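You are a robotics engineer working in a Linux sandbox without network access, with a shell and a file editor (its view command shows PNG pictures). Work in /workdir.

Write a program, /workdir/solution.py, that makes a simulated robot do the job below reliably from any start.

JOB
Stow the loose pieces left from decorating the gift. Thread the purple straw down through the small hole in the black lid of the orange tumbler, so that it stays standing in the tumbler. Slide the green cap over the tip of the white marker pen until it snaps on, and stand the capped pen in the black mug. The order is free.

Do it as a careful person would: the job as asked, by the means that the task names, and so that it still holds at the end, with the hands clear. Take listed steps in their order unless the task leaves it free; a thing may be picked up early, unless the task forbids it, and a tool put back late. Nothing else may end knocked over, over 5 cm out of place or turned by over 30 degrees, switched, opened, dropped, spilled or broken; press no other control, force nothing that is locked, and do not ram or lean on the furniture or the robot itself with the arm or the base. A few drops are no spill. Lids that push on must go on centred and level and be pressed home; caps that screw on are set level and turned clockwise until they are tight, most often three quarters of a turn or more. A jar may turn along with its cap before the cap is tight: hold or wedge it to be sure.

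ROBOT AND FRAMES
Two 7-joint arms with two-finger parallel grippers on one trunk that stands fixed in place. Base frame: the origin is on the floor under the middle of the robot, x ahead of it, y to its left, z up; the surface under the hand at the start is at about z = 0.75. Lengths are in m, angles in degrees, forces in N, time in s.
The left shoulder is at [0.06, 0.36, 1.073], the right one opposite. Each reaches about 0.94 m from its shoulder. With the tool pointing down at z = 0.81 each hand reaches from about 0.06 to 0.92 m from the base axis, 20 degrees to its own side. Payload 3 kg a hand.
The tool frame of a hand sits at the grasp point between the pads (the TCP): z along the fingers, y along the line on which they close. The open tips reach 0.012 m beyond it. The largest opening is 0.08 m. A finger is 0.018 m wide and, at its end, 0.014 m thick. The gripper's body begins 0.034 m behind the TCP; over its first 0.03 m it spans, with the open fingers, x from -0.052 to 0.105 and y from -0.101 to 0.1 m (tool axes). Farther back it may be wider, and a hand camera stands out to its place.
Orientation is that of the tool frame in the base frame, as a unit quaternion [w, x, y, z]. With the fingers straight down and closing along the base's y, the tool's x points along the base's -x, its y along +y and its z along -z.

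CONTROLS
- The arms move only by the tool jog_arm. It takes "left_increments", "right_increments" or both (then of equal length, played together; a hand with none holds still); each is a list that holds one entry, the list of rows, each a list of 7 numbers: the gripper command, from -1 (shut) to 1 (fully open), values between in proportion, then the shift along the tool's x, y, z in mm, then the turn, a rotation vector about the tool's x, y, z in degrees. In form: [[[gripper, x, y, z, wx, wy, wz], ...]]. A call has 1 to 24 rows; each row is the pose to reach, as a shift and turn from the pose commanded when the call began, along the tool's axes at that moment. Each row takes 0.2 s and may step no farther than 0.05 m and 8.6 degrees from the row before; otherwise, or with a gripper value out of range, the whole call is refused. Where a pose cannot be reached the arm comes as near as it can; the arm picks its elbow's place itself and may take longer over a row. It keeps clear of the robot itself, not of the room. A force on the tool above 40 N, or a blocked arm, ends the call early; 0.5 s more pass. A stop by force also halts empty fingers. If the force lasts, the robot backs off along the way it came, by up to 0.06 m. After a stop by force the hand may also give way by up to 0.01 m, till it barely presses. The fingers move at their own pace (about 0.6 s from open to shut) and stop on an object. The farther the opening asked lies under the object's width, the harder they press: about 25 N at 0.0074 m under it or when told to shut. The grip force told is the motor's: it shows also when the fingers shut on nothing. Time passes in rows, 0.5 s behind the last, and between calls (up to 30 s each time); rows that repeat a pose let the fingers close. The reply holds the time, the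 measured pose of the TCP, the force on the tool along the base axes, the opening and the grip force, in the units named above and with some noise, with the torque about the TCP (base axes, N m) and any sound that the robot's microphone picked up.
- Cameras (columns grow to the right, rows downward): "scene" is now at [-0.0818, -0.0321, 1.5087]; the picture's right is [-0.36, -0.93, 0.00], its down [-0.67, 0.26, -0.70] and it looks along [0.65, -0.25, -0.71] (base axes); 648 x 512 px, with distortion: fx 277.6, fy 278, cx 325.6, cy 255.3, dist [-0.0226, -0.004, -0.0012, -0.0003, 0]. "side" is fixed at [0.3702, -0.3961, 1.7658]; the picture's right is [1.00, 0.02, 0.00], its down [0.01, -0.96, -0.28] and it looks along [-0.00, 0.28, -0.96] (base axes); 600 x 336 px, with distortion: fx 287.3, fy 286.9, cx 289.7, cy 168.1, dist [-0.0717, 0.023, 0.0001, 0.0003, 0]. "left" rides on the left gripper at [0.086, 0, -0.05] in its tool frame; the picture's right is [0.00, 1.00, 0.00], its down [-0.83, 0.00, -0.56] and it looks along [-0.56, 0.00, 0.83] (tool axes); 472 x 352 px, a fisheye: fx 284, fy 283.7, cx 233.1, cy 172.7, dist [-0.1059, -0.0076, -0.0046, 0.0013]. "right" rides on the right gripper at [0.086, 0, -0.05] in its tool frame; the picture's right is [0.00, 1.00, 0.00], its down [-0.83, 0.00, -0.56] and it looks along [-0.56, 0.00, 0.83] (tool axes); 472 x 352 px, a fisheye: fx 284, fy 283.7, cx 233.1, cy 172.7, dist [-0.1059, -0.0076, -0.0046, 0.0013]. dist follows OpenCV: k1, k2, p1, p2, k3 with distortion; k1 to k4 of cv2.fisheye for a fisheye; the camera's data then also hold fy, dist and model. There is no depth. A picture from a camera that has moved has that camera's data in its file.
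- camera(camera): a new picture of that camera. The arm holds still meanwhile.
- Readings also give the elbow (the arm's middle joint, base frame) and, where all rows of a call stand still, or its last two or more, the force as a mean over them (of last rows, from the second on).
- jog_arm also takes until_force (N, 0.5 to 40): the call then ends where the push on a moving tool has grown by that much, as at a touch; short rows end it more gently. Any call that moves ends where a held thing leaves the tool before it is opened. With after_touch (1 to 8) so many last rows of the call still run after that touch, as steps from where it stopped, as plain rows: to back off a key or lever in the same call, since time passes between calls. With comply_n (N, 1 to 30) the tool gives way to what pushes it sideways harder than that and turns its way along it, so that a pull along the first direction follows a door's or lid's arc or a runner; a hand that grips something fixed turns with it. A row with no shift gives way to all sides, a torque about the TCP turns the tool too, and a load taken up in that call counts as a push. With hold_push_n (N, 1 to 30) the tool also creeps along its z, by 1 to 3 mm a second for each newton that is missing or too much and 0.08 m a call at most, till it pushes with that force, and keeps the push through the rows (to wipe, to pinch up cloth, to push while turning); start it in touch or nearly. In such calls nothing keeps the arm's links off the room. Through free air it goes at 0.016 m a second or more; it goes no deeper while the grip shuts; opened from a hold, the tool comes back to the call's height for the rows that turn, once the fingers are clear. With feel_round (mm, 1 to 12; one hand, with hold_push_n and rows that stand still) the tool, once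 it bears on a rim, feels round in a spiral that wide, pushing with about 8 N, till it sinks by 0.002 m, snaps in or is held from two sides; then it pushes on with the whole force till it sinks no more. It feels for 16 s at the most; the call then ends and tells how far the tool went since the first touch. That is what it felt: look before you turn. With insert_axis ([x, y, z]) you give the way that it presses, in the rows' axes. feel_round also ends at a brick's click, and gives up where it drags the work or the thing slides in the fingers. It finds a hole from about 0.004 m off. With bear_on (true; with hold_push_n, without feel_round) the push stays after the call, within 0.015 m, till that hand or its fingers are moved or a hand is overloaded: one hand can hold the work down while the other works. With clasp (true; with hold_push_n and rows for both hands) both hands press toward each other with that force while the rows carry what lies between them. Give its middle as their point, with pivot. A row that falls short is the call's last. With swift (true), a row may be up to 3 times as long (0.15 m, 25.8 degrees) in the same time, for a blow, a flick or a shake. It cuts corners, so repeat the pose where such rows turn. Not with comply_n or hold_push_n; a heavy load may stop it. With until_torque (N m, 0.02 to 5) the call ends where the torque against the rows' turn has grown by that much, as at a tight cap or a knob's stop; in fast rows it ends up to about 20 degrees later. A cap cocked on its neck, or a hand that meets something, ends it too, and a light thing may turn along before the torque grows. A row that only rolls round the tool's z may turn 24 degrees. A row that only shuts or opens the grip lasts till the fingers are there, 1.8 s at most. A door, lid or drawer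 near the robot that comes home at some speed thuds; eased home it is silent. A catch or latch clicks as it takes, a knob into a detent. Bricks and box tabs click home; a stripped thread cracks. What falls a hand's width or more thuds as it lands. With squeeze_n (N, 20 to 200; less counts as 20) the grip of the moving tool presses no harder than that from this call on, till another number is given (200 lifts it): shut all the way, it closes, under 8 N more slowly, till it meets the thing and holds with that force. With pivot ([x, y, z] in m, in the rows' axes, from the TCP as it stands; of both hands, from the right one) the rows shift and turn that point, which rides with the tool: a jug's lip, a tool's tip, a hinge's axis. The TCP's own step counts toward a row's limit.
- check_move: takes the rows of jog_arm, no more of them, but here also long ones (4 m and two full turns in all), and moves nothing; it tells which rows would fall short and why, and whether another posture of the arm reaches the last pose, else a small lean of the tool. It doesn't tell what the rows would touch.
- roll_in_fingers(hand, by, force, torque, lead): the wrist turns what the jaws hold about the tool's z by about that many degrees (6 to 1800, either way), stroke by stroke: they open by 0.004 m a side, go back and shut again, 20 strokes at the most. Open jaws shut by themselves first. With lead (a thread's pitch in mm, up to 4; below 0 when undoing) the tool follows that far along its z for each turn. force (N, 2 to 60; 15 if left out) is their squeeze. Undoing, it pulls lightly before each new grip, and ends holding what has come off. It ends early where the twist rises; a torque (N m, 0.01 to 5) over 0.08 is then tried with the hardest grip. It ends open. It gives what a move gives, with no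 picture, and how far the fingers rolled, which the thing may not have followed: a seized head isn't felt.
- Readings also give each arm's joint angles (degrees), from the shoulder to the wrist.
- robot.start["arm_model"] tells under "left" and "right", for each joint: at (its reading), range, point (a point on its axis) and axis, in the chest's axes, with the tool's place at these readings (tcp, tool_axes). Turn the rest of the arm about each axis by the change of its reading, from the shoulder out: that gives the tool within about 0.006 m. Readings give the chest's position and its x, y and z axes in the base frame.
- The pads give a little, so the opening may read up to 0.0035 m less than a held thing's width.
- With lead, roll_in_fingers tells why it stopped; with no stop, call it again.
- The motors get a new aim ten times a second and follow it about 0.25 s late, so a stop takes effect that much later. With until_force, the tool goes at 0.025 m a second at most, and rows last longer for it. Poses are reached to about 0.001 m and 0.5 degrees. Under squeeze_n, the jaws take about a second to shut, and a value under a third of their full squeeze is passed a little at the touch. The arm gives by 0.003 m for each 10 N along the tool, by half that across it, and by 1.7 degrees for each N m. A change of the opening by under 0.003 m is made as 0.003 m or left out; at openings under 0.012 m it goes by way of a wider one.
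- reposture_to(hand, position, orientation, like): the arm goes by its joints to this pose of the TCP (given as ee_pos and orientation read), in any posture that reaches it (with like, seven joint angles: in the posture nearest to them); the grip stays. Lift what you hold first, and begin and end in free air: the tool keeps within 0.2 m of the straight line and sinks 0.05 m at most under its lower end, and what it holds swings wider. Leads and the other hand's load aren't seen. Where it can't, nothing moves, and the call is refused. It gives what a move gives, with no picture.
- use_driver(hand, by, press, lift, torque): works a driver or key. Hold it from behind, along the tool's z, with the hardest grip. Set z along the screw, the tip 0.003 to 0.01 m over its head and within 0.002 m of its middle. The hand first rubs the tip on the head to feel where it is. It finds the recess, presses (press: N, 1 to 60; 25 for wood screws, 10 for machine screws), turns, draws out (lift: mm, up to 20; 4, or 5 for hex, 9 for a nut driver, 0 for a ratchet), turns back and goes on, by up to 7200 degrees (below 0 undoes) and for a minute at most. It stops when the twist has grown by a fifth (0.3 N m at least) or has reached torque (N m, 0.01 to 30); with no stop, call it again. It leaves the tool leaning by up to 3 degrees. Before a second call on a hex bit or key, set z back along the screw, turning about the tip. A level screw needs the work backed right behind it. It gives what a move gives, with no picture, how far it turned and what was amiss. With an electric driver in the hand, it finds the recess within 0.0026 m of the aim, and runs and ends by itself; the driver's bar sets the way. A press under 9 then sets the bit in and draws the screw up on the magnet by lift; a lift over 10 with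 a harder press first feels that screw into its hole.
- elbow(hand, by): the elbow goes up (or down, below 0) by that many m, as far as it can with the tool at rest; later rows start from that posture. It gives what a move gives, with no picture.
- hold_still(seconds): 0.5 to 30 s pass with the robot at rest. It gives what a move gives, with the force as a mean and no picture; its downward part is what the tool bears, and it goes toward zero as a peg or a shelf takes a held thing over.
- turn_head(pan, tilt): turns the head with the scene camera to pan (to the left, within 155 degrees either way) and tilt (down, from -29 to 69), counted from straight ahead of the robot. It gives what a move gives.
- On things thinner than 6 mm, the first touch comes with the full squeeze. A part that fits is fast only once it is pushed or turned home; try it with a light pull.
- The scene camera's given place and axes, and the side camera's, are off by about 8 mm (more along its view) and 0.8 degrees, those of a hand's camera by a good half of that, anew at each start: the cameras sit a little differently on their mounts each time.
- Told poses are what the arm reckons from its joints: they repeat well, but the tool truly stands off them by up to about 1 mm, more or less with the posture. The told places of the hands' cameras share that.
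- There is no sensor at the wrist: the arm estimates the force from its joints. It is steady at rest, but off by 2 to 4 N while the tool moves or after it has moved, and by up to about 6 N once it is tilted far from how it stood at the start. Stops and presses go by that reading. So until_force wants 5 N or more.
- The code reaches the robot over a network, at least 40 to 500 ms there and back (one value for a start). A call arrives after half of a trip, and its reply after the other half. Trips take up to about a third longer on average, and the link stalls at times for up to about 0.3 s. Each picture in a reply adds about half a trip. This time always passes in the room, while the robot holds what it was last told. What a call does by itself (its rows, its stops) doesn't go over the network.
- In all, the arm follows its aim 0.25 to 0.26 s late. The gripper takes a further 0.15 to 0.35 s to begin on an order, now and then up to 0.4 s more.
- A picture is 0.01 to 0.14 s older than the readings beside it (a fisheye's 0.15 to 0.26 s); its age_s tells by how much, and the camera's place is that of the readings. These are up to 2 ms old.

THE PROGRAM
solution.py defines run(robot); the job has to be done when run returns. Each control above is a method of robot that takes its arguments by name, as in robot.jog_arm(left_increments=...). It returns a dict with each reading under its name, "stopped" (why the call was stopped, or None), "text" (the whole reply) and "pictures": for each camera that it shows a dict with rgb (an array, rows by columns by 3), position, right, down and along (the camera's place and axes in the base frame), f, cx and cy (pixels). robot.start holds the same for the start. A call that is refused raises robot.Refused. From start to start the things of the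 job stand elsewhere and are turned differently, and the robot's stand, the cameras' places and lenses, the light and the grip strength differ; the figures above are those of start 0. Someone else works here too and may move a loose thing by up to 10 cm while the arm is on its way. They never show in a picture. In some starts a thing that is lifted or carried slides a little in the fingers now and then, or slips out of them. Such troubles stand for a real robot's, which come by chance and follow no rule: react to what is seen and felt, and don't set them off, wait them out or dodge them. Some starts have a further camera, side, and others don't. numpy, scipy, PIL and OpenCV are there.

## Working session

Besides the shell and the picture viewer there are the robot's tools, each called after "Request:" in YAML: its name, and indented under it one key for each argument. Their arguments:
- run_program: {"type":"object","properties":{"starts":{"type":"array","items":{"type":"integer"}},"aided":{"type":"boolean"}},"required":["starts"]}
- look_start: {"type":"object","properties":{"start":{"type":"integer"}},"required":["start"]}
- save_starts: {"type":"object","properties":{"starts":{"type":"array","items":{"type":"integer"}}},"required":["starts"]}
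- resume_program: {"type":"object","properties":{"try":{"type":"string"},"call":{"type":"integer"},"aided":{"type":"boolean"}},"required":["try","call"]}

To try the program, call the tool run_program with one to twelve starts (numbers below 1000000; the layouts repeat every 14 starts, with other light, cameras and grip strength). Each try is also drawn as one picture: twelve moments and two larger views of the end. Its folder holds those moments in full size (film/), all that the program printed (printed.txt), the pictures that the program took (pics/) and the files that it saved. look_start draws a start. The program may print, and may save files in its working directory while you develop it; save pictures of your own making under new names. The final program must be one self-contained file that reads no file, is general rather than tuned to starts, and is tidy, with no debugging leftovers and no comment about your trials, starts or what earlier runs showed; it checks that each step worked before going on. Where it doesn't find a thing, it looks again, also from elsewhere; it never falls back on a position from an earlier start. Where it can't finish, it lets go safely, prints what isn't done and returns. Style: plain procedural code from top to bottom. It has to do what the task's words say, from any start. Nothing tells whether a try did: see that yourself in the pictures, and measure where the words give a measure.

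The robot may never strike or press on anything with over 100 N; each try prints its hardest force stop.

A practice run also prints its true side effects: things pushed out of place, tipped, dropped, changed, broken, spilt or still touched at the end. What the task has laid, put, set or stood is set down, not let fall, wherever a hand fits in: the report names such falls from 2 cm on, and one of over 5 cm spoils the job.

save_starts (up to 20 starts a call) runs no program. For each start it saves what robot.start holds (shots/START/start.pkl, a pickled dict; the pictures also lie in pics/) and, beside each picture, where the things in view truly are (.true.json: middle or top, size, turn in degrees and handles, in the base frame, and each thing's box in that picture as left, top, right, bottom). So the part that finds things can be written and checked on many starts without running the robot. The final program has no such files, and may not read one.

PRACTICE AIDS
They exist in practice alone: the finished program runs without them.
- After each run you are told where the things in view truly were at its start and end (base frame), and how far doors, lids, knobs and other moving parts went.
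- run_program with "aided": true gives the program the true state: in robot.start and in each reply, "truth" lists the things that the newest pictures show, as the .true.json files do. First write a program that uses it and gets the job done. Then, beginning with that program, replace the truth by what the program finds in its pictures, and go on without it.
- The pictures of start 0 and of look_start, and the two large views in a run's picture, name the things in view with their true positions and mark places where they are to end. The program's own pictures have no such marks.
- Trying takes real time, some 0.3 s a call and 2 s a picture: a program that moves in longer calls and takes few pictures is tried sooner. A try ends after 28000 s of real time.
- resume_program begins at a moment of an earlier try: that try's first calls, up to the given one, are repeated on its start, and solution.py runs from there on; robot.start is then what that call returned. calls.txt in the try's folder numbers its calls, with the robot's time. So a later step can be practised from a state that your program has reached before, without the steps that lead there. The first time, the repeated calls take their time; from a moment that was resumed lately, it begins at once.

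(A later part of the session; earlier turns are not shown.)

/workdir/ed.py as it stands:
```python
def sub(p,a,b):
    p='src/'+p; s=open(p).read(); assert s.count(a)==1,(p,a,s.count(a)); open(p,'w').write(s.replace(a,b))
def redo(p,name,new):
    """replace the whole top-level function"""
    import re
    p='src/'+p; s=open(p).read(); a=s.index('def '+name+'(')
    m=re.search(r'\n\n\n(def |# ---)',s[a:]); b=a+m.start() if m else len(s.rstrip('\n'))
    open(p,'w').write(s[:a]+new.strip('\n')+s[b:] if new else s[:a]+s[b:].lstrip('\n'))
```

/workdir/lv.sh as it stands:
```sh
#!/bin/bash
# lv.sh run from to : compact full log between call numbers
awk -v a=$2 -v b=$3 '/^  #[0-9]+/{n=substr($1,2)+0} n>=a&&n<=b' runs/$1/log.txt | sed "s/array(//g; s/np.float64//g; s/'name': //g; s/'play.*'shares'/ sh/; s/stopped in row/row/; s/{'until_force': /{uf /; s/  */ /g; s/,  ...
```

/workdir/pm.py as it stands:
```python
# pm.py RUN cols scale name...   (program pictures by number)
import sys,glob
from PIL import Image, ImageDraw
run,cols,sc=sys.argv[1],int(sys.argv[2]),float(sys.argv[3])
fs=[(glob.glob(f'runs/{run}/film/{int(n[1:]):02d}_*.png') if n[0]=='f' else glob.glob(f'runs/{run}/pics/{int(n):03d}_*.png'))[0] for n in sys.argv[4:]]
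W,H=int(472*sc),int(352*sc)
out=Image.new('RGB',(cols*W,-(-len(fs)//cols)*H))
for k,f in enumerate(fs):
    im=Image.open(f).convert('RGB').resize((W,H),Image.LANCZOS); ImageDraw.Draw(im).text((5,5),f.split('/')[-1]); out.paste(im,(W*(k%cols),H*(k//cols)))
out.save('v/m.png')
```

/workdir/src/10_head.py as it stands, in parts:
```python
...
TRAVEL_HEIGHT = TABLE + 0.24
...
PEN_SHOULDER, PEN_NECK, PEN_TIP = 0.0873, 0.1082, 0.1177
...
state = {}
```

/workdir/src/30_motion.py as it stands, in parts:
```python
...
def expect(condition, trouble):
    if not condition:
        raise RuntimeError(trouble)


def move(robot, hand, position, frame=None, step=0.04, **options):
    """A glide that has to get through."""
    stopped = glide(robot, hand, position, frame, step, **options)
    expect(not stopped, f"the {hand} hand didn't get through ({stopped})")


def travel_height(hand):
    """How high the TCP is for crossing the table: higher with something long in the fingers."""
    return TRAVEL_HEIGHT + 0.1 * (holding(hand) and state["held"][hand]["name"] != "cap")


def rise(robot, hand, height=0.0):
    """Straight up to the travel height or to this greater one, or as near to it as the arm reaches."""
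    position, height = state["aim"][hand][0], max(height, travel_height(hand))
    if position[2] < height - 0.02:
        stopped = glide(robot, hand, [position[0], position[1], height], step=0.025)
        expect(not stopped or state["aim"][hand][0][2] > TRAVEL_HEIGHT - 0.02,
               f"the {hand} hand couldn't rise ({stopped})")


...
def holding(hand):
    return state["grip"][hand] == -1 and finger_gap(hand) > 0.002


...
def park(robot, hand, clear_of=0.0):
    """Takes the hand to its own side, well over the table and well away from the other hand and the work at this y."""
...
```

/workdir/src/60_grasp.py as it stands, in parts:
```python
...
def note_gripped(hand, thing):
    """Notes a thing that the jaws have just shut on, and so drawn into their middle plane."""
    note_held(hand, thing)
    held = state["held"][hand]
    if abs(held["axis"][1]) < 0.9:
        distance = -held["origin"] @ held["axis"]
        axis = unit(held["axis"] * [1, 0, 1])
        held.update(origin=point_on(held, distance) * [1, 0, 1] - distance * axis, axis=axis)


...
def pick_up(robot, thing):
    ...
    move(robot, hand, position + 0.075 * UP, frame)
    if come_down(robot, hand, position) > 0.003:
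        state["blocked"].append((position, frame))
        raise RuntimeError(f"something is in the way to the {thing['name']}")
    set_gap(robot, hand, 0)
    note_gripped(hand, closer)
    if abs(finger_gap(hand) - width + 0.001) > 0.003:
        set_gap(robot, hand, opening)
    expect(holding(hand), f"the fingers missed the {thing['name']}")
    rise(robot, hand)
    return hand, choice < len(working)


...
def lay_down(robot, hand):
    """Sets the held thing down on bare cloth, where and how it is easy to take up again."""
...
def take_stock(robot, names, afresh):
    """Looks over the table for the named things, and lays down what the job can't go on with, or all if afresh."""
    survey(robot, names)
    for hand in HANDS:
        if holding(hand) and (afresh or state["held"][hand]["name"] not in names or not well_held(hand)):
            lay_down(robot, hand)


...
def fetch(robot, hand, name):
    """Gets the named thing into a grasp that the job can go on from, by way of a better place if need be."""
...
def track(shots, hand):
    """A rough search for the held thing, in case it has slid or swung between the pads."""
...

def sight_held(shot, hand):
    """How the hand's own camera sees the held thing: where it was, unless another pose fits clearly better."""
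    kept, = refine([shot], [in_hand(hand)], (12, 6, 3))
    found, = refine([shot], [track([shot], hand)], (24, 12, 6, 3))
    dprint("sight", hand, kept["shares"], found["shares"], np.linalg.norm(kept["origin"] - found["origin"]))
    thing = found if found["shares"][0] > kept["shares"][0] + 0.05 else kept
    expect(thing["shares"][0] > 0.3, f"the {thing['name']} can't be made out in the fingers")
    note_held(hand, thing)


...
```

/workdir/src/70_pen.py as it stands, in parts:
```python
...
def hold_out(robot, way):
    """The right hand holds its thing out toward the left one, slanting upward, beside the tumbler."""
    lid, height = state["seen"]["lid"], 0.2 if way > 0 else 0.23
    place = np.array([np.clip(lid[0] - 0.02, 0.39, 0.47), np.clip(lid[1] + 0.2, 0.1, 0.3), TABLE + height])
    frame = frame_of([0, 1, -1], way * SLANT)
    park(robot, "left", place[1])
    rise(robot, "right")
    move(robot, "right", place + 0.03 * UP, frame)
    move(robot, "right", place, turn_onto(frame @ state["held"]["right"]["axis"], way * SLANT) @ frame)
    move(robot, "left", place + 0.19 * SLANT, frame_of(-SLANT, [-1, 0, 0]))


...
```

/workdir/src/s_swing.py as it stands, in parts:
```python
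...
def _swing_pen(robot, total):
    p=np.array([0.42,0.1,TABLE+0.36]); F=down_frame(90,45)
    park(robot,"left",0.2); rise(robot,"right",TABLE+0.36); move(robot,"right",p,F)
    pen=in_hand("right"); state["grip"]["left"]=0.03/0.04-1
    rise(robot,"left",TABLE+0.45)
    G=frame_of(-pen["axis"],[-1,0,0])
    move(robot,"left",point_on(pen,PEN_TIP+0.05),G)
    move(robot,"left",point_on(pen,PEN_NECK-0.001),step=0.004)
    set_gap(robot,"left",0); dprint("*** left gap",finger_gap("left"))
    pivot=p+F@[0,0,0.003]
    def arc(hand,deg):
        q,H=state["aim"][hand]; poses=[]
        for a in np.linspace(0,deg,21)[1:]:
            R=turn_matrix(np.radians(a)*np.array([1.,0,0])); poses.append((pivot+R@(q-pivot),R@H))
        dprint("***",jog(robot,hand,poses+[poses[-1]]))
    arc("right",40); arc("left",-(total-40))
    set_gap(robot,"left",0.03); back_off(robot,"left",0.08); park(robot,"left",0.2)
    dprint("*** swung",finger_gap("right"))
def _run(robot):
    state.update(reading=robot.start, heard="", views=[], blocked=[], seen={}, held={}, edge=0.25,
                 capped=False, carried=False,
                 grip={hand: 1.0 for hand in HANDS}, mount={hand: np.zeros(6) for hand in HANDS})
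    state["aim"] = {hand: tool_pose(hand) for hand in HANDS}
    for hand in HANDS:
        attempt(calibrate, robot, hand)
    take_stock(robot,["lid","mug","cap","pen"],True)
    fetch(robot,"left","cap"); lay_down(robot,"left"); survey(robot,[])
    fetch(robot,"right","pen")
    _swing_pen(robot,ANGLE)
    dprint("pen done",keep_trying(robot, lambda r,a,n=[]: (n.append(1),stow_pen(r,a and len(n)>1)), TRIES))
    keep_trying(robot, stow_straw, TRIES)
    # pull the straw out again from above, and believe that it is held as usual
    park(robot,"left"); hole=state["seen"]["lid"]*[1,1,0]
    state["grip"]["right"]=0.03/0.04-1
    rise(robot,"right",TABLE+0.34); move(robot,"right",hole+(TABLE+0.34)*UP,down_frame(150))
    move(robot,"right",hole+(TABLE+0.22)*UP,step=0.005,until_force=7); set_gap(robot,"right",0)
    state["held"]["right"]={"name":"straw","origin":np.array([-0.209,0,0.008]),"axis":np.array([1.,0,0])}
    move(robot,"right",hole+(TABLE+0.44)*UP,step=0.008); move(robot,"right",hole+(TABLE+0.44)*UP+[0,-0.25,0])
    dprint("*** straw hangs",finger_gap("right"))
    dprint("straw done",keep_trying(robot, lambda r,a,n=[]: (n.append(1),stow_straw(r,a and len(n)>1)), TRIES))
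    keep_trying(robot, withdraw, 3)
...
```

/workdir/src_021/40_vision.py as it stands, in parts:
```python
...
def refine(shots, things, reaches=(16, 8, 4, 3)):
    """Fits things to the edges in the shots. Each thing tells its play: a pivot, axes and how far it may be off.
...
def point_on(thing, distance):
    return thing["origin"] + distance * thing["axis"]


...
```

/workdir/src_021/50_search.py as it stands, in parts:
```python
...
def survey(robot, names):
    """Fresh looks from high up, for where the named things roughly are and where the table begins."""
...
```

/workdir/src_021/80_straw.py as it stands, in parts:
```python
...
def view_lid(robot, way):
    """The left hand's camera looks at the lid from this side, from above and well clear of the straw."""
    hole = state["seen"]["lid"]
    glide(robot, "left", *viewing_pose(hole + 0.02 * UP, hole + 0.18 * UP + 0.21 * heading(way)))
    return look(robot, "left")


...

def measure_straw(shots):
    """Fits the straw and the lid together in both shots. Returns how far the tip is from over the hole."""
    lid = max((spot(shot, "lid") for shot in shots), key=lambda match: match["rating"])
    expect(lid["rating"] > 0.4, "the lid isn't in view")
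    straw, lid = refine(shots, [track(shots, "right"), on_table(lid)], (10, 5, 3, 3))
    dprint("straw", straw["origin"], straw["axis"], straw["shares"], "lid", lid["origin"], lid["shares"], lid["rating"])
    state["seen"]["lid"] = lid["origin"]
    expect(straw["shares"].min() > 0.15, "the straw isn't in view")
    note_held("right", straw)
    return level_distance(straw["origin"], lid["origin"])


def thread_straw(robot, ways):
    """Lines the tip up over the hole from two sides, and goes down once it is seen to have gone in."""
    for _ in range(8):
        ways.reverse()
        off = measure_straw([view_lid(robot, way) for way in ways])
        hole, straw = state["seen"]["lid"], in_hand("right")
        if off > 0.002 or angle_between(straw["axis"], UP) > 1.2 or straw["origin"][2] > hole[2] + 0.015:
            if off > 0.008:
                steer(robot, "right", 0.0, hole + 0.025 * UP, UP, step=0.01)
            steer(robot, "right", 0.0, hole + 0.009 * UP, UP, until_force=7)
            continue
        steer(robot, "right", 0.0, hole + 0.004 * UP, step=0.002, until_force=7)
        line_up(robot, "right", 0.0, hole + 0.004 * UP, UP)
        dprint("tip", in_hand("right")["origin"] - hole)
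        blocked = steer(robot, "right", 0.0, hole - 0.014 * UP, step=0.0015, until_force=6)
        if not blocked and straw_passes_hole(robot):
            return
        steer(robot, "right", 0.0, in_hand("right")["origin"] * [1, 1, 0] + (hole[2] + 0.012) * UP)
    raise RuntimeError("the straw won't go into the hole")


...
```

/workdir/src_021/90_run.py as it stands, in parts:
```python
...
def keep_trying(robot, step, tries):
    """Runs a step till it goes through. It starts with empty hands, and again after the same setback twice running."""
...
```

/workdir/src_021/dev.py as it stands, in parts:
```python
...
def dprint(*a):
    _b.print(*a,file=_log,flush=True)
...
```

View /workdir/runs/027_start8/film.png

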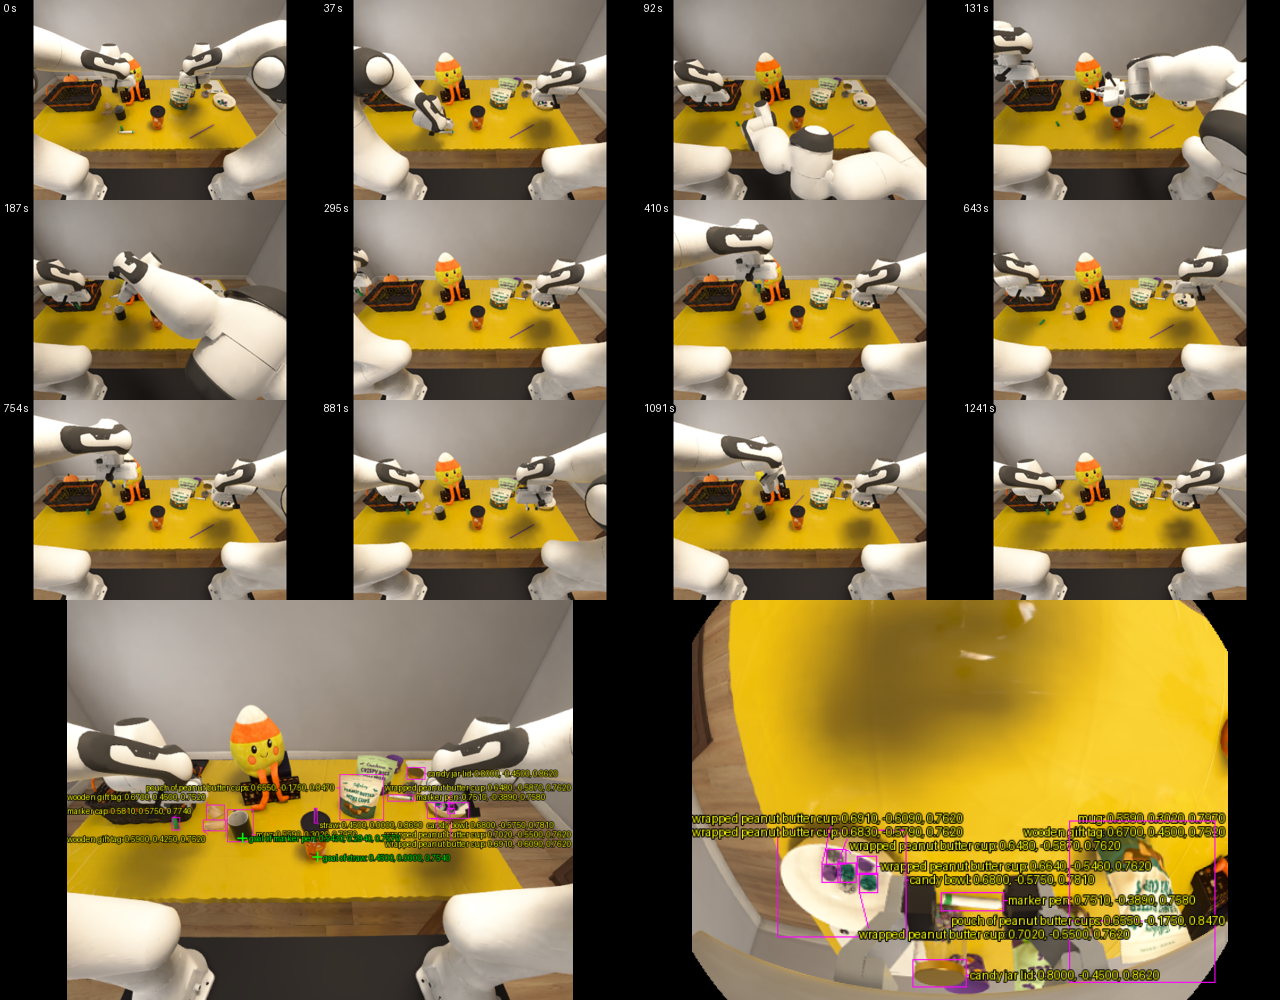

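```bash
cd /workdir && grep -n "straw hangs\|Setback: the straw\|^in tumbler" runs/027_start8/log.txt; awk '/straw hangs/{f=1} /^grasp straw left/{f=0} f' runs/027_start8/log.txt | sed "s/array(//g; s/np.float64//g; s/(' pen[^)]*),*//; s/(' cap[^)]*),*//; s/  */ /g; s/, /,/g" | cut -c1-210
```

```text
553:in tumbler [np.float32(0.74151117), np.float32(0.7393136)]
563:*** straw hangs 0.0076
582:Setback: the straw isn't in view
606:Setback: the straw isn't in view
627:in tumbler [np.float32(0.048373543), np.float32(0.053321023)]
700:in tumbler [np.float32(0.7413718), np.float32(0.7409978)]
*** straw hangs 0.0076
 #492 982.0 l 6 [0.4267,0.4995,1.1454] F [-2.2,0.7,0.0] gap 0.04 [-22 -19 3 126 -5 90 -18] 
 #493 camera left idx 504 [('traw',[0.449,-0.248,1.089],142.0,90),]
 #494 985.0 r 8 [0.4268,-0.4995,1.1451] F [1.2,0.8,1.5] gap 0.0076 [-46 -21 25 126 1 90 -25] 
 #495 camera right idx 506 [('traw',[0.395,-0.5,1.051],1.0,99),]
 #496 988.0 l 9 [0.426,0.1992,1.1455] F [-0.9,0.1,0.4] gap 0.04 [ -6 -20 24 124 12 91 13] 
 #497 camera left idx 508 [('traw',[0.395,-0.5,1.051],1.0,99),]
 #498 991.0 r 9 [0.4265,-0.1994,1.1442] F [0.5,0.5,1.2] gap 0.0076 [-35 -28 47 124 21 94 3] 
 #499 camera right idx 510 [('traw',[0.394,-0.2,1.049],1.0,99),]
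 #500 995.5 l 8 [0.4486,0.4204,0.9898] F [-1.3,0.6,2.7] gap 0.04 [-18 -20 10 153 5 47 -12] 
 #501 999.1 r 14 [0.45,-0.2785,1.0894] F [-0.1,1.3,1.7] gap 0.0076 [-52 -49 53 141 39 77 69] 
 #502 1002.5 r 13 [0.4494,-0.1485,1.1689] F [0.3,-1.6,3.7] gap 0.0076 [-35 -27 33 148 93 99 55] 
 #503 1004.6 r 7 [0.4495,-0.0069,1.1632] F [0.8,-2.2,2.6] gap 0.0076 [-28 -22 48 144 113 86 53] 
 #504 1007.4 l 10 [0.3778,0.0863,1.078] F [-2.3,2.2,1.9] gap 0.04 [ 17 -34 23 154 24 43 -27] 
 #505 camera left idx 516 [('traw',[0.45,0.092,1.166],-90.0,120),]
 #506 1010.6 l 10 [0.4856,0.1075,1.0776] F [-17.4,7.6,0.2] gap 0.04 [ 23 -11 2 132 22 57 -97] 
 #507 camera left idx 518 [('traw',[0.531,0.047,1.172],-141.0,114),]
straw [0.4588 0.0066 0.9561] [-0.0041 -0.0631 0.998 ] [0. 0.] lid [0.4506 0.0001 0.9268] [0.8715 0.9722] 0.9722222222222222

Setback: the straw isn't in view
 #508 hold_still {'seconds': 1} [-27.3,-24.0,47.5,145.7,117.7,83.3,53.0]
 #509 1015.2 r 3 [0.4549,-0.0134,1.1981] F [10.6,-8.4,2.3] gap 0.0277 [-26 -28 45 144 116 84 58] 
 #510 1019.2 l 16 [0.4501,0.4202,0.9976] F [0.6,0.8,1.1] gap 0.04 [ -9 -20 1 151 -1 51 -8] 
 #511 1023.8 r 19 [0.4712,-0.4132,1.0896] F [0.4,1.0,2.1] gap 0.0068 [-52 -32 40 140 21 67 -29] 
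 #512 reposture_to {'hand': 'right','position': [0.4712,-0.4132,1.0896],'orientation': [-0.0030013509119339765,-0.03301486003127375,0.9994498536740142,0.0010004503039779923],'like': [0,-15,0,145,0,50,0]} [-6.2,
 #513 1028.1 l 6 [0.4271,0.5004,1.1456] F [-0.6,-0.9,0.1] gap 0.04 [-15 -19 -3 125 -6 90 -17] 
 #514 camera left idx 525 [('traw',[0.461,-0.413,0.978],-3.0,94),]
 #515 1030.0 r 4 [0.4265,-0.4997,1.1453] F [0.3,-0.7,-0.2] gap 0.0068 [-12 -19 -6 125 -7 91 -15] 
 #516 camera right idx 527 [('traw',[0.382,-0.499,1.042],0.0,109),]
 #517 1033.0 l 9 [0.4258,0.1997,1.1451] F [-0.6,1.4,0.5] gap 0.04 [ 0 -19 18 124 11 91 15] 
 #518 camera left idx 529 [('traw',[0.382,-0.499,1.042],0.0,109),]
 #519 1036.0 r 9 [0.4274,-0.1991,1.1443] F [-1.0,0.9,1.3] gap 0.0068 [ 3 -18 16 124 10 91 16] 
 #520 camera right idx 531 [('traw',[0.384,-0.199,1.041],0.0,109),]
 #521 1040.5 l 8 [0.4494,0.4198,0.9898] F [-1.0,-0.2,1.8] gap 0.04 [-13 -20 4 153 2 47 -10] 
 #522 1044.0 r 14 [0.4517,-0.2794,1.0891] F [-1.1,0.1,1.2] gap 0.0068 [-14 -29 23 143 12 65 91] 
 #523 1047.4 r 13 [0.4519,-0.1498,1.1685] F [1.1,-1.2,3.1] gap 0.0068 [ 5 -22 -2 147 85 83 55] 
 #524 1049.6 r 7 [0.4507,-0.0072,1.1629] F [-0.3,0.2,3.5] gap 0.0068 [ 15 -14 8 143 107 73 49] 
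 #525 1052.4 l 10 [0.3784,0.0858,1.0773] F [-1.1,0.8,2.3] gap 0.04 [ 22 -33 18 154 20 41 -24] 
 #526 camera left idx 537 [('traw',[0.452,0.105,1.171],-91.0,151),]
 #527 1055.0 l 10 [0.4644,0.1013,1.0778] F [-2.3,2.0,1.2] gap 0.04 [ 29 -15 -1 136 19 54 -79] {'stopped': 'stopped in row 8 (right hand): the held thing left the tool;','heard': 'thud,thud'}
 #528 camera left idx 539 [('traw',[0.708,0.009,0.754],148.0,125),]
straw [0.4505 0.0115 0.9546] [ 0.0019 -0.0523 0.9986] [0. 0.] lid [0.4504 0.0001 0.9268] [0.838 0.9722] 0.9722222222222222

Setback: the straw isn't in view
 #529 hold_still {'seconds': 1} [15.2,-13.8,8.4,142.8,106.7,73.1,49.0]
 #530 1059.9 r 3 [0.451,-0.0076,1.1629] F [1.3,-0.6,4.4] gap 0.04 [ 15 -14 8 143 107 73 49] 
 #531 1062.2 l 8 [0.467,0.1241,1.1546] F [-1.9,0.9,1.2] gap 0.04 [ 27 -19 -2 129 17 66 -78] 
 #532 1066.0 l 15 [0.4487,0.4198,0.9897] F [-1.3,-0.5,0.8] gap 0.04 [ -6 -20 -2 153 -1 47 -8] 
 #533 1070.6 r 19 [0.4495,-0.4203,0.991] F [1.3,0.9,1.0] gap 0.04 [-12 -20 3 153 1 48 -10] 
 #534 1072.6 l 6 [0.4267,0.4997,1.1457] F [-1.0,0.8,2.2] gap 0.04 [-11 -19 -6 125 -7 91 -16] 
 #535 camera left idx 546 [('traw',[0.708,0.009,0.754],148.0,125),]
 #536 1075.0 r 6 [0.4271,-0.4991,1.1466] F [-0.3,1.0,1.4] gap 0.04 [-16 -19 -1 125 -6 91 -16] 
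 #537 camera right idx 548 [('traw',[0.708,0.009,0.754],148.0,125),]
 #538 1078.0 l 9 [0.426,0.199,1.1458] F [-0.6,1.4,1.2] gap 0.04 [ 4 -18 15 124 10 91 16] 
 #539 camera left idx 550 [('traw',[0.708,0.009,0.754],148.0,125),]
 #540 1081.0 r 9 [0.4277,-0.1988,1.1447] F [-0.3,0.1,1.6] gap 0.04 [ -4 -19 21 124 11 91 14] 
 #541 camera right idx 552 [('traw',[0.708,0.009,0.754],148.0,125),]
 #542 1084.7 r 8 [0.4502,-0.4202,0.9907] F [-1.3,-0.7,-0.7] gap 0.04 [-14 -20 5 153 2 47 -10] 
 #543 1086.2 l 3 [0.4852,0.1503,1.1368] F [-1.6,0.7,1.9] gap 0.04 [ 5 0 17 106 9 98 21] 
 #544 camera left idx 555 [('traw',[0.708,0.009,0.754],148.0,125),]
 #545 1091.0 l 17 [0.4887,0.1056,1.0783] F [-1.9,-0.5,2.0] gap 0.04 [ 11 -10 14 129 24 61 -98] 
 #546 camera left idx 557 [('traw',[0.708,0.009,0.754],148.0,125),]
 #547 1094.3 l 10 [0.3782,0.0864,1.0786] F [-1.2,1.4,2.1] gap 0.04 [ 8 -36 31 153 32 45 -33] 
 #548 camera left idx 559 [('traw',[0.708,0.009,0.754],148.0,125),]
in tumbler [np.float32(0.048373543),np.float32(0.053321023)]
 #549 1097.8 l 10 [0.4487,0.4205,0.9904] F [-3.1,-0.4,0.9] gap 0.04 [-28 -21 20 153 10 48 -16] 
 #550 1101.0 r 12 [0.4497,-0.0073,0.9967] F [-0.9,0.8,1.6] gap 0.04 [ 9 14 30 113 8 75 36] 
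 #551 camera right idx 562 [('traw',[0.708,0.009,0.754],148.0,125),]
 #552 1103.5 r 5 [0.5175,0.046,1.0265] F [0.8,0.5,-0.1] gap 0.04 [ 15 15 28 107 -8 60 47] 
 #553 camera right idx 564 [('traw',[0.708,0.009,0.754],148.0,125),]
 #554 1107.7 r 13 [0.4492,-0.4205,0.9905] F [0.0,0.4,-0.3] gap 0.04 [-11 -20 2 153 0 47 -9] 
 check every row is in reach
```

```bash
cd /workdir && awk '/left gap/{f=1} /nowhere/{f=0} f' runs/027_start8/log.txt | sed "s/array(//g; s/np.float64//g; s/('traw[^)]*),*//; s/(' cap[^)]*),*//; s/  */ /g; s/, /,/g" | cut -c1-190 | head -48; grep -H "CASE\|LET GO" runs/01[678]*/log.txt | sed 's/runs.//; s/.log.txt//' | cut -c1-90
```

```text
*** left gap 0.0
 #54 116.9 r 21 [0.4202,0.0955,1.1043] F [-0.1,-8.7,-7.8] gap 0.0155 [ 141 21 -104 139 124 73 49] 
*** None
 #55 121.9 l 21 [0.4215,0.1792,1.1103] F [-3.8,8.0,12.8] gap 0.0 [ 12 -21 -15 155 82 85 -44] 
*** None
 #56 123.7 l 3 [0.4213,0.179,1.1073] F [-2.4,7.1,2.8] gap 0.0302 [ 12 -21 -15 155 82 84 -44] 
 #57 126.1 l 8 [0.4204,0.2554,1.1127] F [-1.7,-1.4,1.7] gap 0.0299 [ 6 -20 -23 152 71 93 -44] 
 #58 129.4 l 13 [0.4499,0.4996,0.99] F [-1.4,-0.5,2.3] gap 0.0299 [-13 -16 -6 150 -3 47 -18] 
*** swung 0.0155
 #59 131.2 l 5 [0.4268,0.4996,1.1455] F [-1.5,0.7,1.9] gap 0.0299 [-14 -19 -4 125 -6 90 -16] 
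 #60 camera left idx 63 [ (' pen',[0.42,0.115,1.106],-90.0,65),]
 #61 136.0 r 18 [0.4302,-0.4963,1.1414] F [1.5,1.5,2.0] gap 0.0155 [ 116 25 -140 125 7 90 -30] 
 #62 camera right idx 65 [ (' pen',[0.427,-0.496,1.124],-179.0,132),]
 #63 139.0 l 9 [0.4261,0.1992,1.1452] F [-1.6,1.7,0.6] gap 0.0299 [ 1 -19 17 124 10 91 15] 
 #64 camera left idx 67 [ (' pen',[0.427,-0.496,1.124],-179.0,132),]
 #65 142.0 r 9 [0.4257,-0.1999,1.1461] F [-0.7,1.3,1.3] gap 0.0155 [ 130 37 -125 123 29 100 -5] 
 #66 camera right idx 69 [ (' pen',[0.423,-0.2,1.129],-180.0,132),]
 #67 149.5 r 7 [0.4486,-0.4207,1.0901] F [-1.4,1.8,0.5] gap 0.0155 [ 124 38 -139 143 26 70 -31] 
 #68 152.4 l 9 [0.4556,0.4498,0.9982] F [-1.6,0.9,0.5] gap 0.0299 [-12 -5 1 133 -4 76 -9] 
 #69 camera left idx 72 [ (' pen',[0.451,-0.42,1.073],-180.0,150),]
 check every row is in reach
grasp cap left 12 24 [0.4592 0.4502 0.788 ] 180.0 0.0 [10.6 12.2 11.2 15.2 14.4 14.2 14.7 8.8 4.9 0.5 0.3 0.2 0. 7.5 9.8 14.2 13.7 13.9 14.7 11.1 12.3 12.4 11.3 11.7]
 #70 155.5 l 5 [0.4591,0.4501,0.9901] F [-2.8,0.4,1.3] gap 0.036 [-12 -18 -1 151 0 47 -12] 
 #71 157.5 l 6 [0.4589,0.4498,0.873] F [-2.6,1.0,2.4] gap 0.036 [-11 -1 -1 155 0 26 -12] 
 #72 camera left idx 76 [ (' pen',[0.451,-0.42,1.073],-180.0,150),]
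closer [ 0. -0.0001 -0.0001] [1.]
 #73 159.1 l 2 [0.4589,0.4499,0.8626] F [-2.0,0.2,2.1] gap 0.036 [-11 1 -1 155 0 24 -12] 
 #74 163.1 l 16 [0.4596,0.4496,0.7882] F [-2.3,0.6,2.0] gap 0.036 [-12 16 -1 153 1 11 -13] {'until_force': 7} 
 #75 164.9 l 3 [0.4596,0.4496,0.7882] F [-1.5,1.6,2.3] gap 0.0169 [-12 16 -1 153 1 11 -13] 
 #76 167.7 l 10 [0.4591,0.4496,0.9902] F [-1.8,-0.9,0.5] gap 0.0169 [-14 -18 1 151 0 47 -13] 
 #77 169.1 l 3 [0.4488,0.5003,0.9901] F [-2.2,-0.1,0.9] gap 0.0169 [-17 -17 -3 150 -1 47 -19] 
 #78 173.4 r 17 [0.4297,0.2009,0.9827] F [1.8,0.4,1.3] gap 0.0155 [117 45 -74 116 104 57 80] 
 #79 174.6 r 2 [0.4297,0.2008,0.9523] F [-0.4,0.0,1.7] gap 0.0155 [115 46 -70 116 107 56 77] 
 #80 177.0 l 8 [0.4291,0.3343,1.0846] F [-2.7,-1.0,2.0] gap 0.0169 [ -3 -27 -12 148 40 75 -30] 
 #81 camera left idx 85 [ (' pen',[0.43,0.215,0.936],91.0,104),]
 #82 camera right idx 86 [ (' pen',[0.43,0.215,0.936],91.0,104),]
sight left [0.9099] [0.9106] 2.3528014175311376e-06
sight right [0.1483] [0.229] 0.027944065193729332

Setback: the pen can't be made out in the fingers
 #83 hold_still {'seconds': 1} [114.6,46.4,-70.0,115.7,107.2,56.2,76.8]
 #84 182.8 l 8 [0.4293,0.3909,1.141] F [-4.5,-0.7,0.1] gap 0.0169 [ -6 -26 -17 138 34 86 -29] 
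 #85 184.9 r 7 [0.4296,0.2,1.0926] F [-0.2,-0.1,1.8] gap 0.0155 [125 39 -86 113 91 59 90] 
 #86 187.3 l 8 [0.4494,0.5003,0.99] F [-1.9,-0.1,2.5] gap 0.0169 [-15 -17 -5 150 -2 46 -19] 
 #87 191.5 r 17 [0.4492,-0.4204,1.0907] F [-0.1,1.7,1.8] gap 0.0151 [ 128 36 -142 143 23 69 -29] 
 #88 193.5 l 5 [0.4259,0.4993,1.1453] F [-2.8,0.5,0.5] gap 0.0169 [-15 -19 -3 126 -6 90 -16] 
 #89 camera left idx 93 [ (' pen',[0.453,-0.42,1.067],-180.0,150),]
 #90 195.5 r 4 [0.4263,-0.5008,1.1451] F [-0.2,-0.8,1.1] gap 0.0151 [ 118 25 -143 126 6 90 -30] 
016_start1:*** CASE pen2
016_start1:*** LET GO right [0.428  0.1465 0.9792]
016_start10:*** CASE cap
016_start10:*** CASE straw2
016_start10:*** LET GO left [0.4662 0.2102 0.9904]
016_start10:*** LET GO right [ 0.4987 -0.0625  1.1632]
016_start11:*** CASE cap
016_start11:*** CASE straw2
016_start11:*** LET GO left [0.4165 0.2108 0.9898]
016_start11:*** LET GO right [ 0.4481 -0.0586  1.1635]
016_start12:*** CASE cap2
016_start12:*** LET GO left [0.4295 0.2342 1.0843]
016_start3:*** CASE capped
016_start3:*** CASE straw
016_start3:*** LET GO left [0.4313 0.2135 1.0138]
016_start3:*** LET GO right [ 0.4108 -0.3131  0.9908]
016_start5:*** CASE cap2
016_start5:*** LET GO left [0.43   0.2818 1.0848]
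016_start6:*** CASE pen2
016_start6:*** LET GO right [0.3898 0.1979 0.9502]
017_start1:*** CASE pen2
017_start1:*** LET GO right [0.4282 0.1453 0.9501]
017_start10:*** CASE cap
017_start10:*** CASE straw2
017_start10:*** LET GO left [0.4659 0.2098 0.9902]
017_start10:*** LET GO right [ 0.4983 -0.0632  1.165 ]
017_start5:*** CASE cap2
017_start5:*** LET GO left [0.4293 0.282  1.0841]
017_start7:*** CASE cap2
017_start7:*** LET GO left [0.39   0.2817 1.0844]
018_start0:*** CASE capped
018_start0:*** CASE straw
018_start0:*** LET GO left [0.4302 0.1629 1.0065]
018_start0:*** LET GO right [ 0.5073 -0.4461  0.9906]
018_start12:*** CASE cap2
018_start12:*** LET GO left [0.4294 0.2344 1.0847]
018_start13:*** CASE cap
018_start13:*** CASE straw2
018_start13:*** LET GO left [0.3665 0.2097 0.9903]
018_start13:*** LET GO right [ 0.3992 -0.0603  1.1649]
018_start7:*** CASE cap2
018_start7:*** LET GO left [0.3903 0.2812 1.0845]
018_start8:*** CASE cap
018_start8:*** CASE straw2
018_start8:*** LET GO left [0.4125 0.2643 0.9906]
018_start8:*** LET GO right [ 0.4487 -0.0095  1.1635]
```

```bash
cd /workdir && ./lv.sh 027_start8 40 54 150 | sed "s/\[('traw.*//" ; ./lv.sh 027_start8 90 104 400 | sed "s/('traw[^)]*),*//; s/(' cap[^)]*),*//" | cut -c1-220; python3 pm.py 027_start8 4 0.7 60 62 81 82 89 91 93 95 2>&1 | tail -1; ls runs/027_start8/pics | grep png | sed -n 14,30p | tr '\n' ' '
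```

```text
 #40 camera left idx 42 
 #41 79.0 l 9 [0.4484,0.5067,0.9899] F [-2.9,0.5,1.9] gap 0.04 [-12 -16 -9 150 -3 47 -18] 
 check every row is in reach
grasp pen right 6 14 [0.3988 0.2059 0.7631] 91.35098916647163 0.9748241234275576 [ 3.4 4.2 25.7 27.6 1.4 2.5 1. 1.8 1.2 2. 2.2 3. 3.9 4.7]
 #42 84.6 r 17 [0.3989,0.2061,0.9902] F [0.2,0.9,0.2] gap 0.0356 [114 52 -74 95 52 75 119] 
 #43 86.8 r 7 [0.3993,0.206,0.848] F [0.5,1.9,0.8] gap 0.0356 [110 61 -64 97 62 64 115] 
 #44 camera right idx 47 
closer [ 0.0005 0.0001 -0. ] [0.934]
 #45 88.5 r 2 [0.3991,0.2063,0.838] F [0.7,1.0,0.0] gap 0.0356 [110 62 -63 97 62 63 115] 
 #46 92.5 r 16 [0.399,0.2058,0.7626] F [-0.2,1.1,0.8] gap 0.0356 [106 68 -57 95 67 58 113] {uf 7} 
 #47 94.4 r 3 [0.399,0.2059,0.7627] F [-0.4,0.8,1.0] gap 0.0158 [106 68 -57 95 67 58 114] 
 #48 98.2 r 15 [0.3983,0.2062,1.0898] F [-1.5,1.8,-0.3] gap 0.0158 [115 56 -88 86 56 90 119] 
 #49 100.6 r 8 [0.4201,0.1,1.1098] F [0.9,-0.1,2.0] gap 0.0158 [ 140 38 -106 128 88 66 85] 
 #50 103.4 l 10 [0.4481,0.5057,1.1994] F [-2.4,2.3,0.2] gap 0.0299 [-12 -27 -7 126 -3 80 -18] 
 #51 106.0 l 9 [0.4207,0.1969,1.2001] F [-3.2,0.3,0.9] gap 0.0299 [ 5 -35 0 141 47 76 -8] 
 #52 110.2 l 17 [0.4227,0.1612,1.1627] F [-2.9,15.6,12.1] gap 0.031 [ 7 -34 4 145 51 68 -9] 
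 #53 111.9 l 3 [0.4224,0.1596,1.1636] F [-2.4,14.4,12.4] gap 0.0 [ 8 -34 4 145 51 68 -9] 
*** left gap 0.0
 #54 116.9 r 21 [0.4202,0.0955,1.1043] F [-0.1,-8.7,-7.8] gap 0.0155 [ 141 21 -104 139 124 73 49] 
*** None
 #90 195.5 r 4 [0.4263,-0.5008,1.1451] F [-0.2,-0.8,1.1] gap 0.0151 [ 118 25 -143 126 6 90 -30] 
 #91 camera right idx 95 [(' pen',[0.423,-0.501,1.121],-180.0,132),]
 #92 198.5 l 9 [0.4264,0.1994,1.1457] F [-1.8,0.5,2.4] gap 0.0169 [ 0 -19 18 124 11 91 15] 
 #93 camera left idx 97 [(' pen',[0.423,-0.501,1.121],-180.0,132),]
 #94 200.4 r 9 [0.4263,-0.3676,1.1453] F [0.4,-0.1,0.1] gap 0.0 [ 126 33 -137 128 16 95 -21] {'stopped': 'row 4 (right hand): the held thing left the tool;','heard': 'thud'}

Setback: the right hand didn't get through (the held thing left the tool)
 #95 hold_still {'seconds': 1} [125.9,33.3,-137.0,128.1,16.5,95.0,-20.8]
 #96 204.0 r 3 [0.4263,-0.3672,1.1455] F [0.0,0.2,1.6] gap 0.04 [ 126 33 -137 128 16 95 -21] 
 #97 206.0 r 6 [0.4488,-0.4199,0.9903] F [-0.2,1.4,0.2] gap 0.04 [ 125 28 -133 152 26 52 -29] 
 #98 reposture_to {'hand': 'right','position': [0.4490000000000002,-0.42,0.99],'orientation': [-0.0,6.123233995736766e-17,1.0,0.0],'like': [0,-15,0,145,0,50,0]} [-4.6,-20.4,-4.1,153.2,-2.3,47.1,-7.0]
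 #99 213.4 l 8 [0.4487,0.4204,0.9899] F [-2.3,-0.5,2.2] gap 0.0169 [-11 -20 2 153 1 47 -10] 
 #100 215.3 l 6 [0.4263,0.5,1.1456] F [-0.5,-0.4,1.3] gap 0.0169 [-15 -19 -2 125 -6 90 -17] 
 #101 camera left idx 105 [(' pen',[0.751,-0.389,0.758],169.0,90),]
 #102 217.7 r 6 [0.4263,-0.5015,1.1445] F [0.5,0.8,0.1] gap 0.04 [ -9 -19 -8 125 -7 90 -15] 
 #103 camera right idx 107 [(' pen',[0.751,-0.389,0.758],169.0,90),]
 #104 220.7 l 9 [0.4262,0.1991,1.1456] F [-2.1,2.1,0.0] gap 0.0169 [ -1 -19 19 124 11 91 14] 
IndexError: list index out of range
045_right.png 047_left.png 050_right.png 053_left.png 060_right.png 083_left.png 085_right.png 088_left.png 090_right.png 095_left.png 101_left.png 112_left.png 113_right.png 122_left.png 124_right.png 127_left.png 136_left.png 
```

```bash
cd /workdir && cat > t28.py <<'EOF'
import glob,re,os
for run in sorted(glob.glob('runs/0[012]*')):
    f=run+'/log.txt'
    if os.path.exists(f):
        held={}; out=[]; n=0; t0={}
        L=open(f).read().split('\n')
        for i,l in enumerate(L):
            m=re.match(r'grasp (cap|pen|straw|capped pen) (left|right)',l)
            if m: held[m[2]]=m[1]; n+=1; t0[m[2]]=None
            m=re.match(r'  #\d+ ([\d.]+) ([lr]) \d+ \[(.*?)\] F .*gap ([\d.]+)',l)
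            if m:
                h={'l':'left','r':'right'}[m[2]]
                if t0.get(h,0) is None and 0.003<float(m[4])<0.02: t0[h]=float(m[1])
                k=re.search(r'\((left|right) hand\): the held thing left',l) or (re.search('()the held thing left',l))
                if k:
                    g=k[1] or h
                    if not any('LET GO' in x for x in L[max(i-3,0):i+1]): out.append(f"{held.get(g)}/{g[0]}@{float(m[1])-(t0.get(g) or 0):.0f}s z={m[3].split(',')[2].strip()}")
        if out: print(run[5:],n,'grasps',out)
    else:
        p=open(run+'/printed.txt').read() if os.path.exists(run+'/printed.txt') else ''
        if 'Setback' in p: print(run[5:],[x[9:60] for x in p.split('\n') if x][:4])
EOF
python3 t28.py; ls -d runs/0[012]* | wc -l
```

```text
007_start4 0 grasps ['None/r@64s z=0.87']
012_start4 8 grasps ['pen/r@3s z=0.9748', 'straw/l@18s z=0.7984']
015_start33 6 grasps ['cap/l@1s z=0.868']
016_start1 6 grasps ['pen/r@2s z=0.8689', 'cap/l@38s z=1.0336']
016_start5 6 grasps ['cap/l@12s z=0.8104']
017_start7 13 grasps ['pen/r@1s z=0.8496']
018_start8 6 grasps ['cap/l@2s z=0.8623']
019_start42 ["the left hand couldn't rise (the held thing left th"]
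019_start48 ["the left hand couldn't rise (the held thing left th"]
021_start55 ["the right hand didn't get through (the held thing l"]
022_start250001 ["the pen can't be made out in the fingers", "the pen can't be made out in the fingers", 'something is in the way of the pen', 'something is in the way of the pen']
022_start45678 ["the left hand couldn't rise (the held thing left th", 'the fingers missed the cap', 'something is in the way to the cap', "the cap won't go over the pen's neck"]
026_start45678 10 grasps ['cap/l@2s z=0.9335', 'pen/r@2s z=0.9652', 'cap/l@76s z=1.1451']
027_start3 1 grasps ['cap/l@2s z=0.8622']
027_start8 10 grasps ['pen/r@106s z=1.1453', 'cap/l@74s z=1.0111', 'cap/l@3s z=0.9692', 'straw/r@160s z=1.0778']
93
```

```bash
cd /workdir && python3 - <<'EOF'
from ed import *
redo('30_motion.py','travel_height','''
def travel_height(hand):
    """How high the TCP is for crossing the table: higher with something long in the fingers, which may hang down."""
    return TRAVEL_HEIGHT + 0.1 * (holding(hand) and state["held"][hand]["name"] != "cap")
''')
sub('30_motion.py','''def rise(robot, hand, height=0.0):
    """Straight up to the travel height or to this greater one, or as near to it as the arm reaches."""
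    position, height = state["aim"][hand][0], max(height, travel_height(hand))
''','''def rise(robot, hand, height=None):
    """Straight up to this height, else to the travel height, or as near to it as the arm reaches."""
    position, height = state["aim"][hand][0], height or travel_height(hand)
''')
sub('60_grasp.py','''f"the fingers missed the {thing['name']}")
    rise(robot, hand)
''','''f"the fingers missed the {thing['name']}")
    rise(robot, hand, TRAVEL_HEIGHT)
''')
sub('70_pen.py','''    park(robot, "left", place[1])
    rise(robot, "right")
''','''    park(robot, "left", place[1])
''')
sub('60_grasp.py','''    held = state["held"][hand]
    if hand == "left":
        return held''','''    held = state["held"][hand]
    if held.get("astray"):
        return False
    if hand == "left":
        return held''')
sub('60_grasp.py','''def sight_held(shot, hand):''','''def expect_in_sight(hand, seen):
    """A held thing that the pictures don't bear out has gone astray in the fingers, and has to be taken anew."""
    state["held"][hand]["astray"] = not seen
    expect(seen, f"the {state['held'][hand]['name']} can't be made out in the fingers")


def sight_held(shot, hand):''')
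sub('60_grasp.py','''    expect(thing["shares"][0] > 0.3, f"the {thing['name']} can't be made out in the fingers")
''','''    expect_in_sight(hand, thing["shares"][0] > 0.3)
''')
sub('80_straw.py','''def measure_straw(shots):
    """Fits the straw and the lid together in both shots. Returns how far the tip is from over the hole."""
''','''def measure_straw(robot, ways):
    """Fits the straw and the lid together in shots from both ways. Returns how far the tip is from over the hole."""
    shots = []
    for way in ways:
        shots.append(view_lid(robot, way))
        straw, = refine(shots[-1:], [track(shots[-1:], "right")], (10, 5, 3))
        dprint("straw seen", straw["shares"])
        expect_in_sight("right", straw["shares"][0] > 0.15)
''')
sub('80_straw.py','''    expect(straw["shares"].min() > 0.15, "the straw isn't in view")
''','''    expect_in_sight("right", straw["shares"].min() > 0.15)
''')
sub('80_straw.py','measure_straw([view_lid(robot, way) for way in ways])','measure_straw(robot, ways)')
sub('s_swing.py','move(robot,"left",point_on(pen,PEN_NECK-0.001),step=0.004)','move(robot,"left",point_on(pen,PEN_TIP+0.004),step=0.004)')
sub('s_swing.py','''    fetch(robot,"left","cap"); lay_down(robot,"left"); survey(robot,[])
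    fetch(robot,"right","pen")
''','''    def prepare(robot,afresh):
        take_stock(robot,["lid","mug","cap","pen"],True)
        fetch(robot,"left","cap"); lay_down(robot,"left"); survey(robot,[])
        fetch(robot,"right","pen")
    keep_trying(robot,prepare,3)
''')
sub('s_swing.py','''    take_stock(robot,["lid","mug","cap","pen"],True)
    def''','''    def''')
EOF
./build.sh src/s_swing.py; grep -n "rise(" src/[1-9]*.py | cut -c1-110
```

```text
src/30_motion.py:98:def rise(robot, hand, height=None):
src/30_motion.py:148:        rise(robot, hand)
src/50_search.py:78:    rise(robot, hand)
src/60_grasp.py:205:            rise(robot, hand)
src/60_grasp.py:221:    rise(robot, hand, TRAVEL_HEIGHT)
src/60_grasp.py:270:    rise(robot, hand)
src/60_grasp.py:281:    rise(robot, hand)
src/70_pen.py:161:    rise(robot, "left")
src/80_straw.py:28:    rise(robot, "right")
src/80_straw.py:96:    rise(robot, "right", TABLE + 0.3)
src/90_run.py:19:        rise(robot, "right", TABLE + 0.45)
src/90_run.py:21:        rise(robot, hand, TABLE + 0.3)
src/90_run.py:54:        rise(robot, hand, TABLE + 0.3)
```

Request:
run_program:
  starts: [2,11]
  aided: true

```text
start 2: the program ran to its end; ended at 953 s after 466 calls; force stops 0; side effects: none; picture: runs/028_start2/film.png
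truly, at the start (base frame, m): straw middle [0.37, -0.263, 0.754], turned 73.0 degrees; straw hole top [0.45, 0.0, 0.754], turned -100.0 degrees; marker pen middle [0.399, 0.229, 0.758], turned 1.0 degrees; mug top [0.558, 0.226, 0.757], turned -160.0 degrees; tumbler lid middle [0.45, 0.0, 0.92], turned -90.0 degrees; pouch of peanut butter cups middle [0.655, -0.175, 0.847], turned -112.0 degrees; halloween tumbler middle [0.45, 0.0, 0.836], turned -90.0 degrees; candy corn plush toy middle [0.753, 0.242, 0.894]; mug middle [0.541, 0.22, 0.797], turned -160.0 degrees; black bath bomb box middle [0.748, 0.202, 0.804], turned -79.0 degrees; navy box lid middle [0.856, 0.216, 0.862], turned -78.0 degrees; marker cap middle [0.417, 0.26, 0.773], turned -90.0 degrees; pouch of crispy chocolates middle [0.8, -0.265, 0.845], turned -102.0 degrees; wooden gift tag middle [0.59, 0.425, 0.752], turned -82.0 degrees; wooden gift tag middle [0.67, 0.45, 0.752], turned -140.0 degrees; bath bomb box flap middle [0.773, 0.078, 0.803], turned to 0.0 degrees (shut 0.0, open 150.0)
truly, at the end (base frame, m): straw middle [0.45, 0.0, 0.869], turned -67.0 degrees; straw hole top [0.45, 0.0, 0.754], turned -100.0 degrees; marker pen middle [0.562, 0.234, 0.816], turned 121.0 degrees; mug top [0.562, 0.233, 0.757], turned -175.0 degrees; marker cap middle [0.562, 0.234, 0.868], turned -108.0 degrees; wooden gift tag middle [0.59, 0.425, 0.752], turned -82.0 degrees; mug middle [0.544, 0.232, 0.797], turned -175.0 degrees; wooden gift tag middle [0.67, 0.45, 0.752], turned -140.0 degrees; wrapped peanut butter cup middle [0.664, -0.546, 0.762], turned 70.0 degrees; wrapped peanut butter cup middle [0.648, -0.587, 0.762], turned 110.0 degrees; candy bowl middle [0.68, -0.575, 0.781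], turned -90.0 degrees; pouch of peanut butter cups middle [0.655, -0.175, 0.847], turned -112.0 degrees; wrapped peanut butter cup middle [0.683, -0.579, 0.762], turned -90.0 degrees; wrapped peanut butter cup middle [0.702, -0.55, 0.762], turned 30.0 degrees; candy jar lid middle [0.8, -0.45, 0.862], turned -90.0 degrees; wrapped peanut butter cup middle [0.691, -0.609, 0.762], turned -50.0 degrees
truly, parts that move: bath bomb box flap turns from 0 (shut) to 150 (open) degrees: 0 at the start, 0 to 0 on the way, 0 at the end
Setback: the left hand couldn't rise (the held thing left the tool)
Setback: the right hand couldn't rise (the held thing left the tool)
Setback: something is in the way to the pen
Setback: the straw can't be made out in the fingers
Setback: something is in the way of the straw

start 11: the program ran to its end; ended at 658 s after 320 calls; force stops 0; side effects: none; picture: runs/028_start11/film.png
truly, at the start (base frame, m): straw middle [0.421, -0.449, 0.754], turned -177.0 degrees; straw hole top [0.45, -0.05, 0.754], turned -100.0 degrees; marker pen middle [0.399, 0.179, 0.758], turned 1.0 degrees; mug top [0.542, 0.132, 0.757], turned -88.0 degrees; candy corn plush toy middle [0.753, 0.192, 0.894]; tumbler lid middle [0.45, -0.05, 0.92], turned -90.0 degrees; black bath bomb box middle [0.748, 0.152, 0.804], turned -79.0 degrees; mug middle [0.543, 0.114, 0.797], turned -88.0 degrees; navy box lid middle [0.856, 0.166, 0.862], turned -78.0 degrees; pouch of peanut butter cups middle [0.655, -0.225, 0.847], turned -112.0 degrees; wooden gift tag middle [0.59, 0.375, 0.752], turned -82.0 degrees; halloween tumbler middle [0.45, -0.05, 0.836], turned -90.0 degrees; wooden gift tag middle [0.67, 0.4, 0.752], turned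 -140.0 degrees; navy gift box middle [0.856, 0.166, 0.816], turned -78.0 degrees; marker cap middle [0.417, 0.21, 0.773], turned -90.0 degrees; bath bomb box flap middle [0.773, 0.028, 0.803], turned to 0.0 degrees (shut 0.0, open 150.0)
truly, at the end (base frame, m): straw middle [0.449, -0.05, 0.869], turned -29.0 degrees; straw hole top [0.45, -0.05, 0.754], turned -100.0 degrees; marker pen middle [0.542, 0.131, 0.816], turned -55.0 degrees; mug top [0.542, 0.132, 0.757], turned -88.0 degrees; wooden gift tag middle [0.59, 0.375, 0.752], turned -82.0 degrees; pouch of peanut butter cups middle [0.655, -0.225, 0.847], turned -112.0 degrees; wooden gift tag middle [0.67, 0.4, 0.752], turned -140.0 degrees; marker cap middle [0.542, 0.131, 0.868], turned -111.0 degrees; wrapped peanut butter cup middle [0.664, -0.596, 0.762], turned 70.0 degrees; mug middle [0.543, 0.114, 0.797], turned -88.0 degrees; wrapped peanut butter cup middle [0.648, -0.637, 0.762], turned 110.0 degrees; candy bowl middle [0.68, -0.625, 0.781], turned -90.0 degrees; tumbler lid middle [0.45, -0.05, 0.92], turned -90.0 degrees; candy jar lid middle [0.8, -0.5, 0.862], turned -90.0 degrees; wrapped peanut butter cup middle [0.702, -0.6, 0.762], turned 30.0 degrees; wrapped peanut butter cup middle [0.683, -0.629, 0.762], turned -90.0 degrees
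truly, parts that move: bath bomb box flap turns from 0 (shut) to 150 (open) degrees: 0 at the start, 0 to 0 on the way, 0 at the end
Setback: the pen can't be made out in the fingers
Setback: the straw can't be made out in the fingers
Setback: something is in the way of the straw
```

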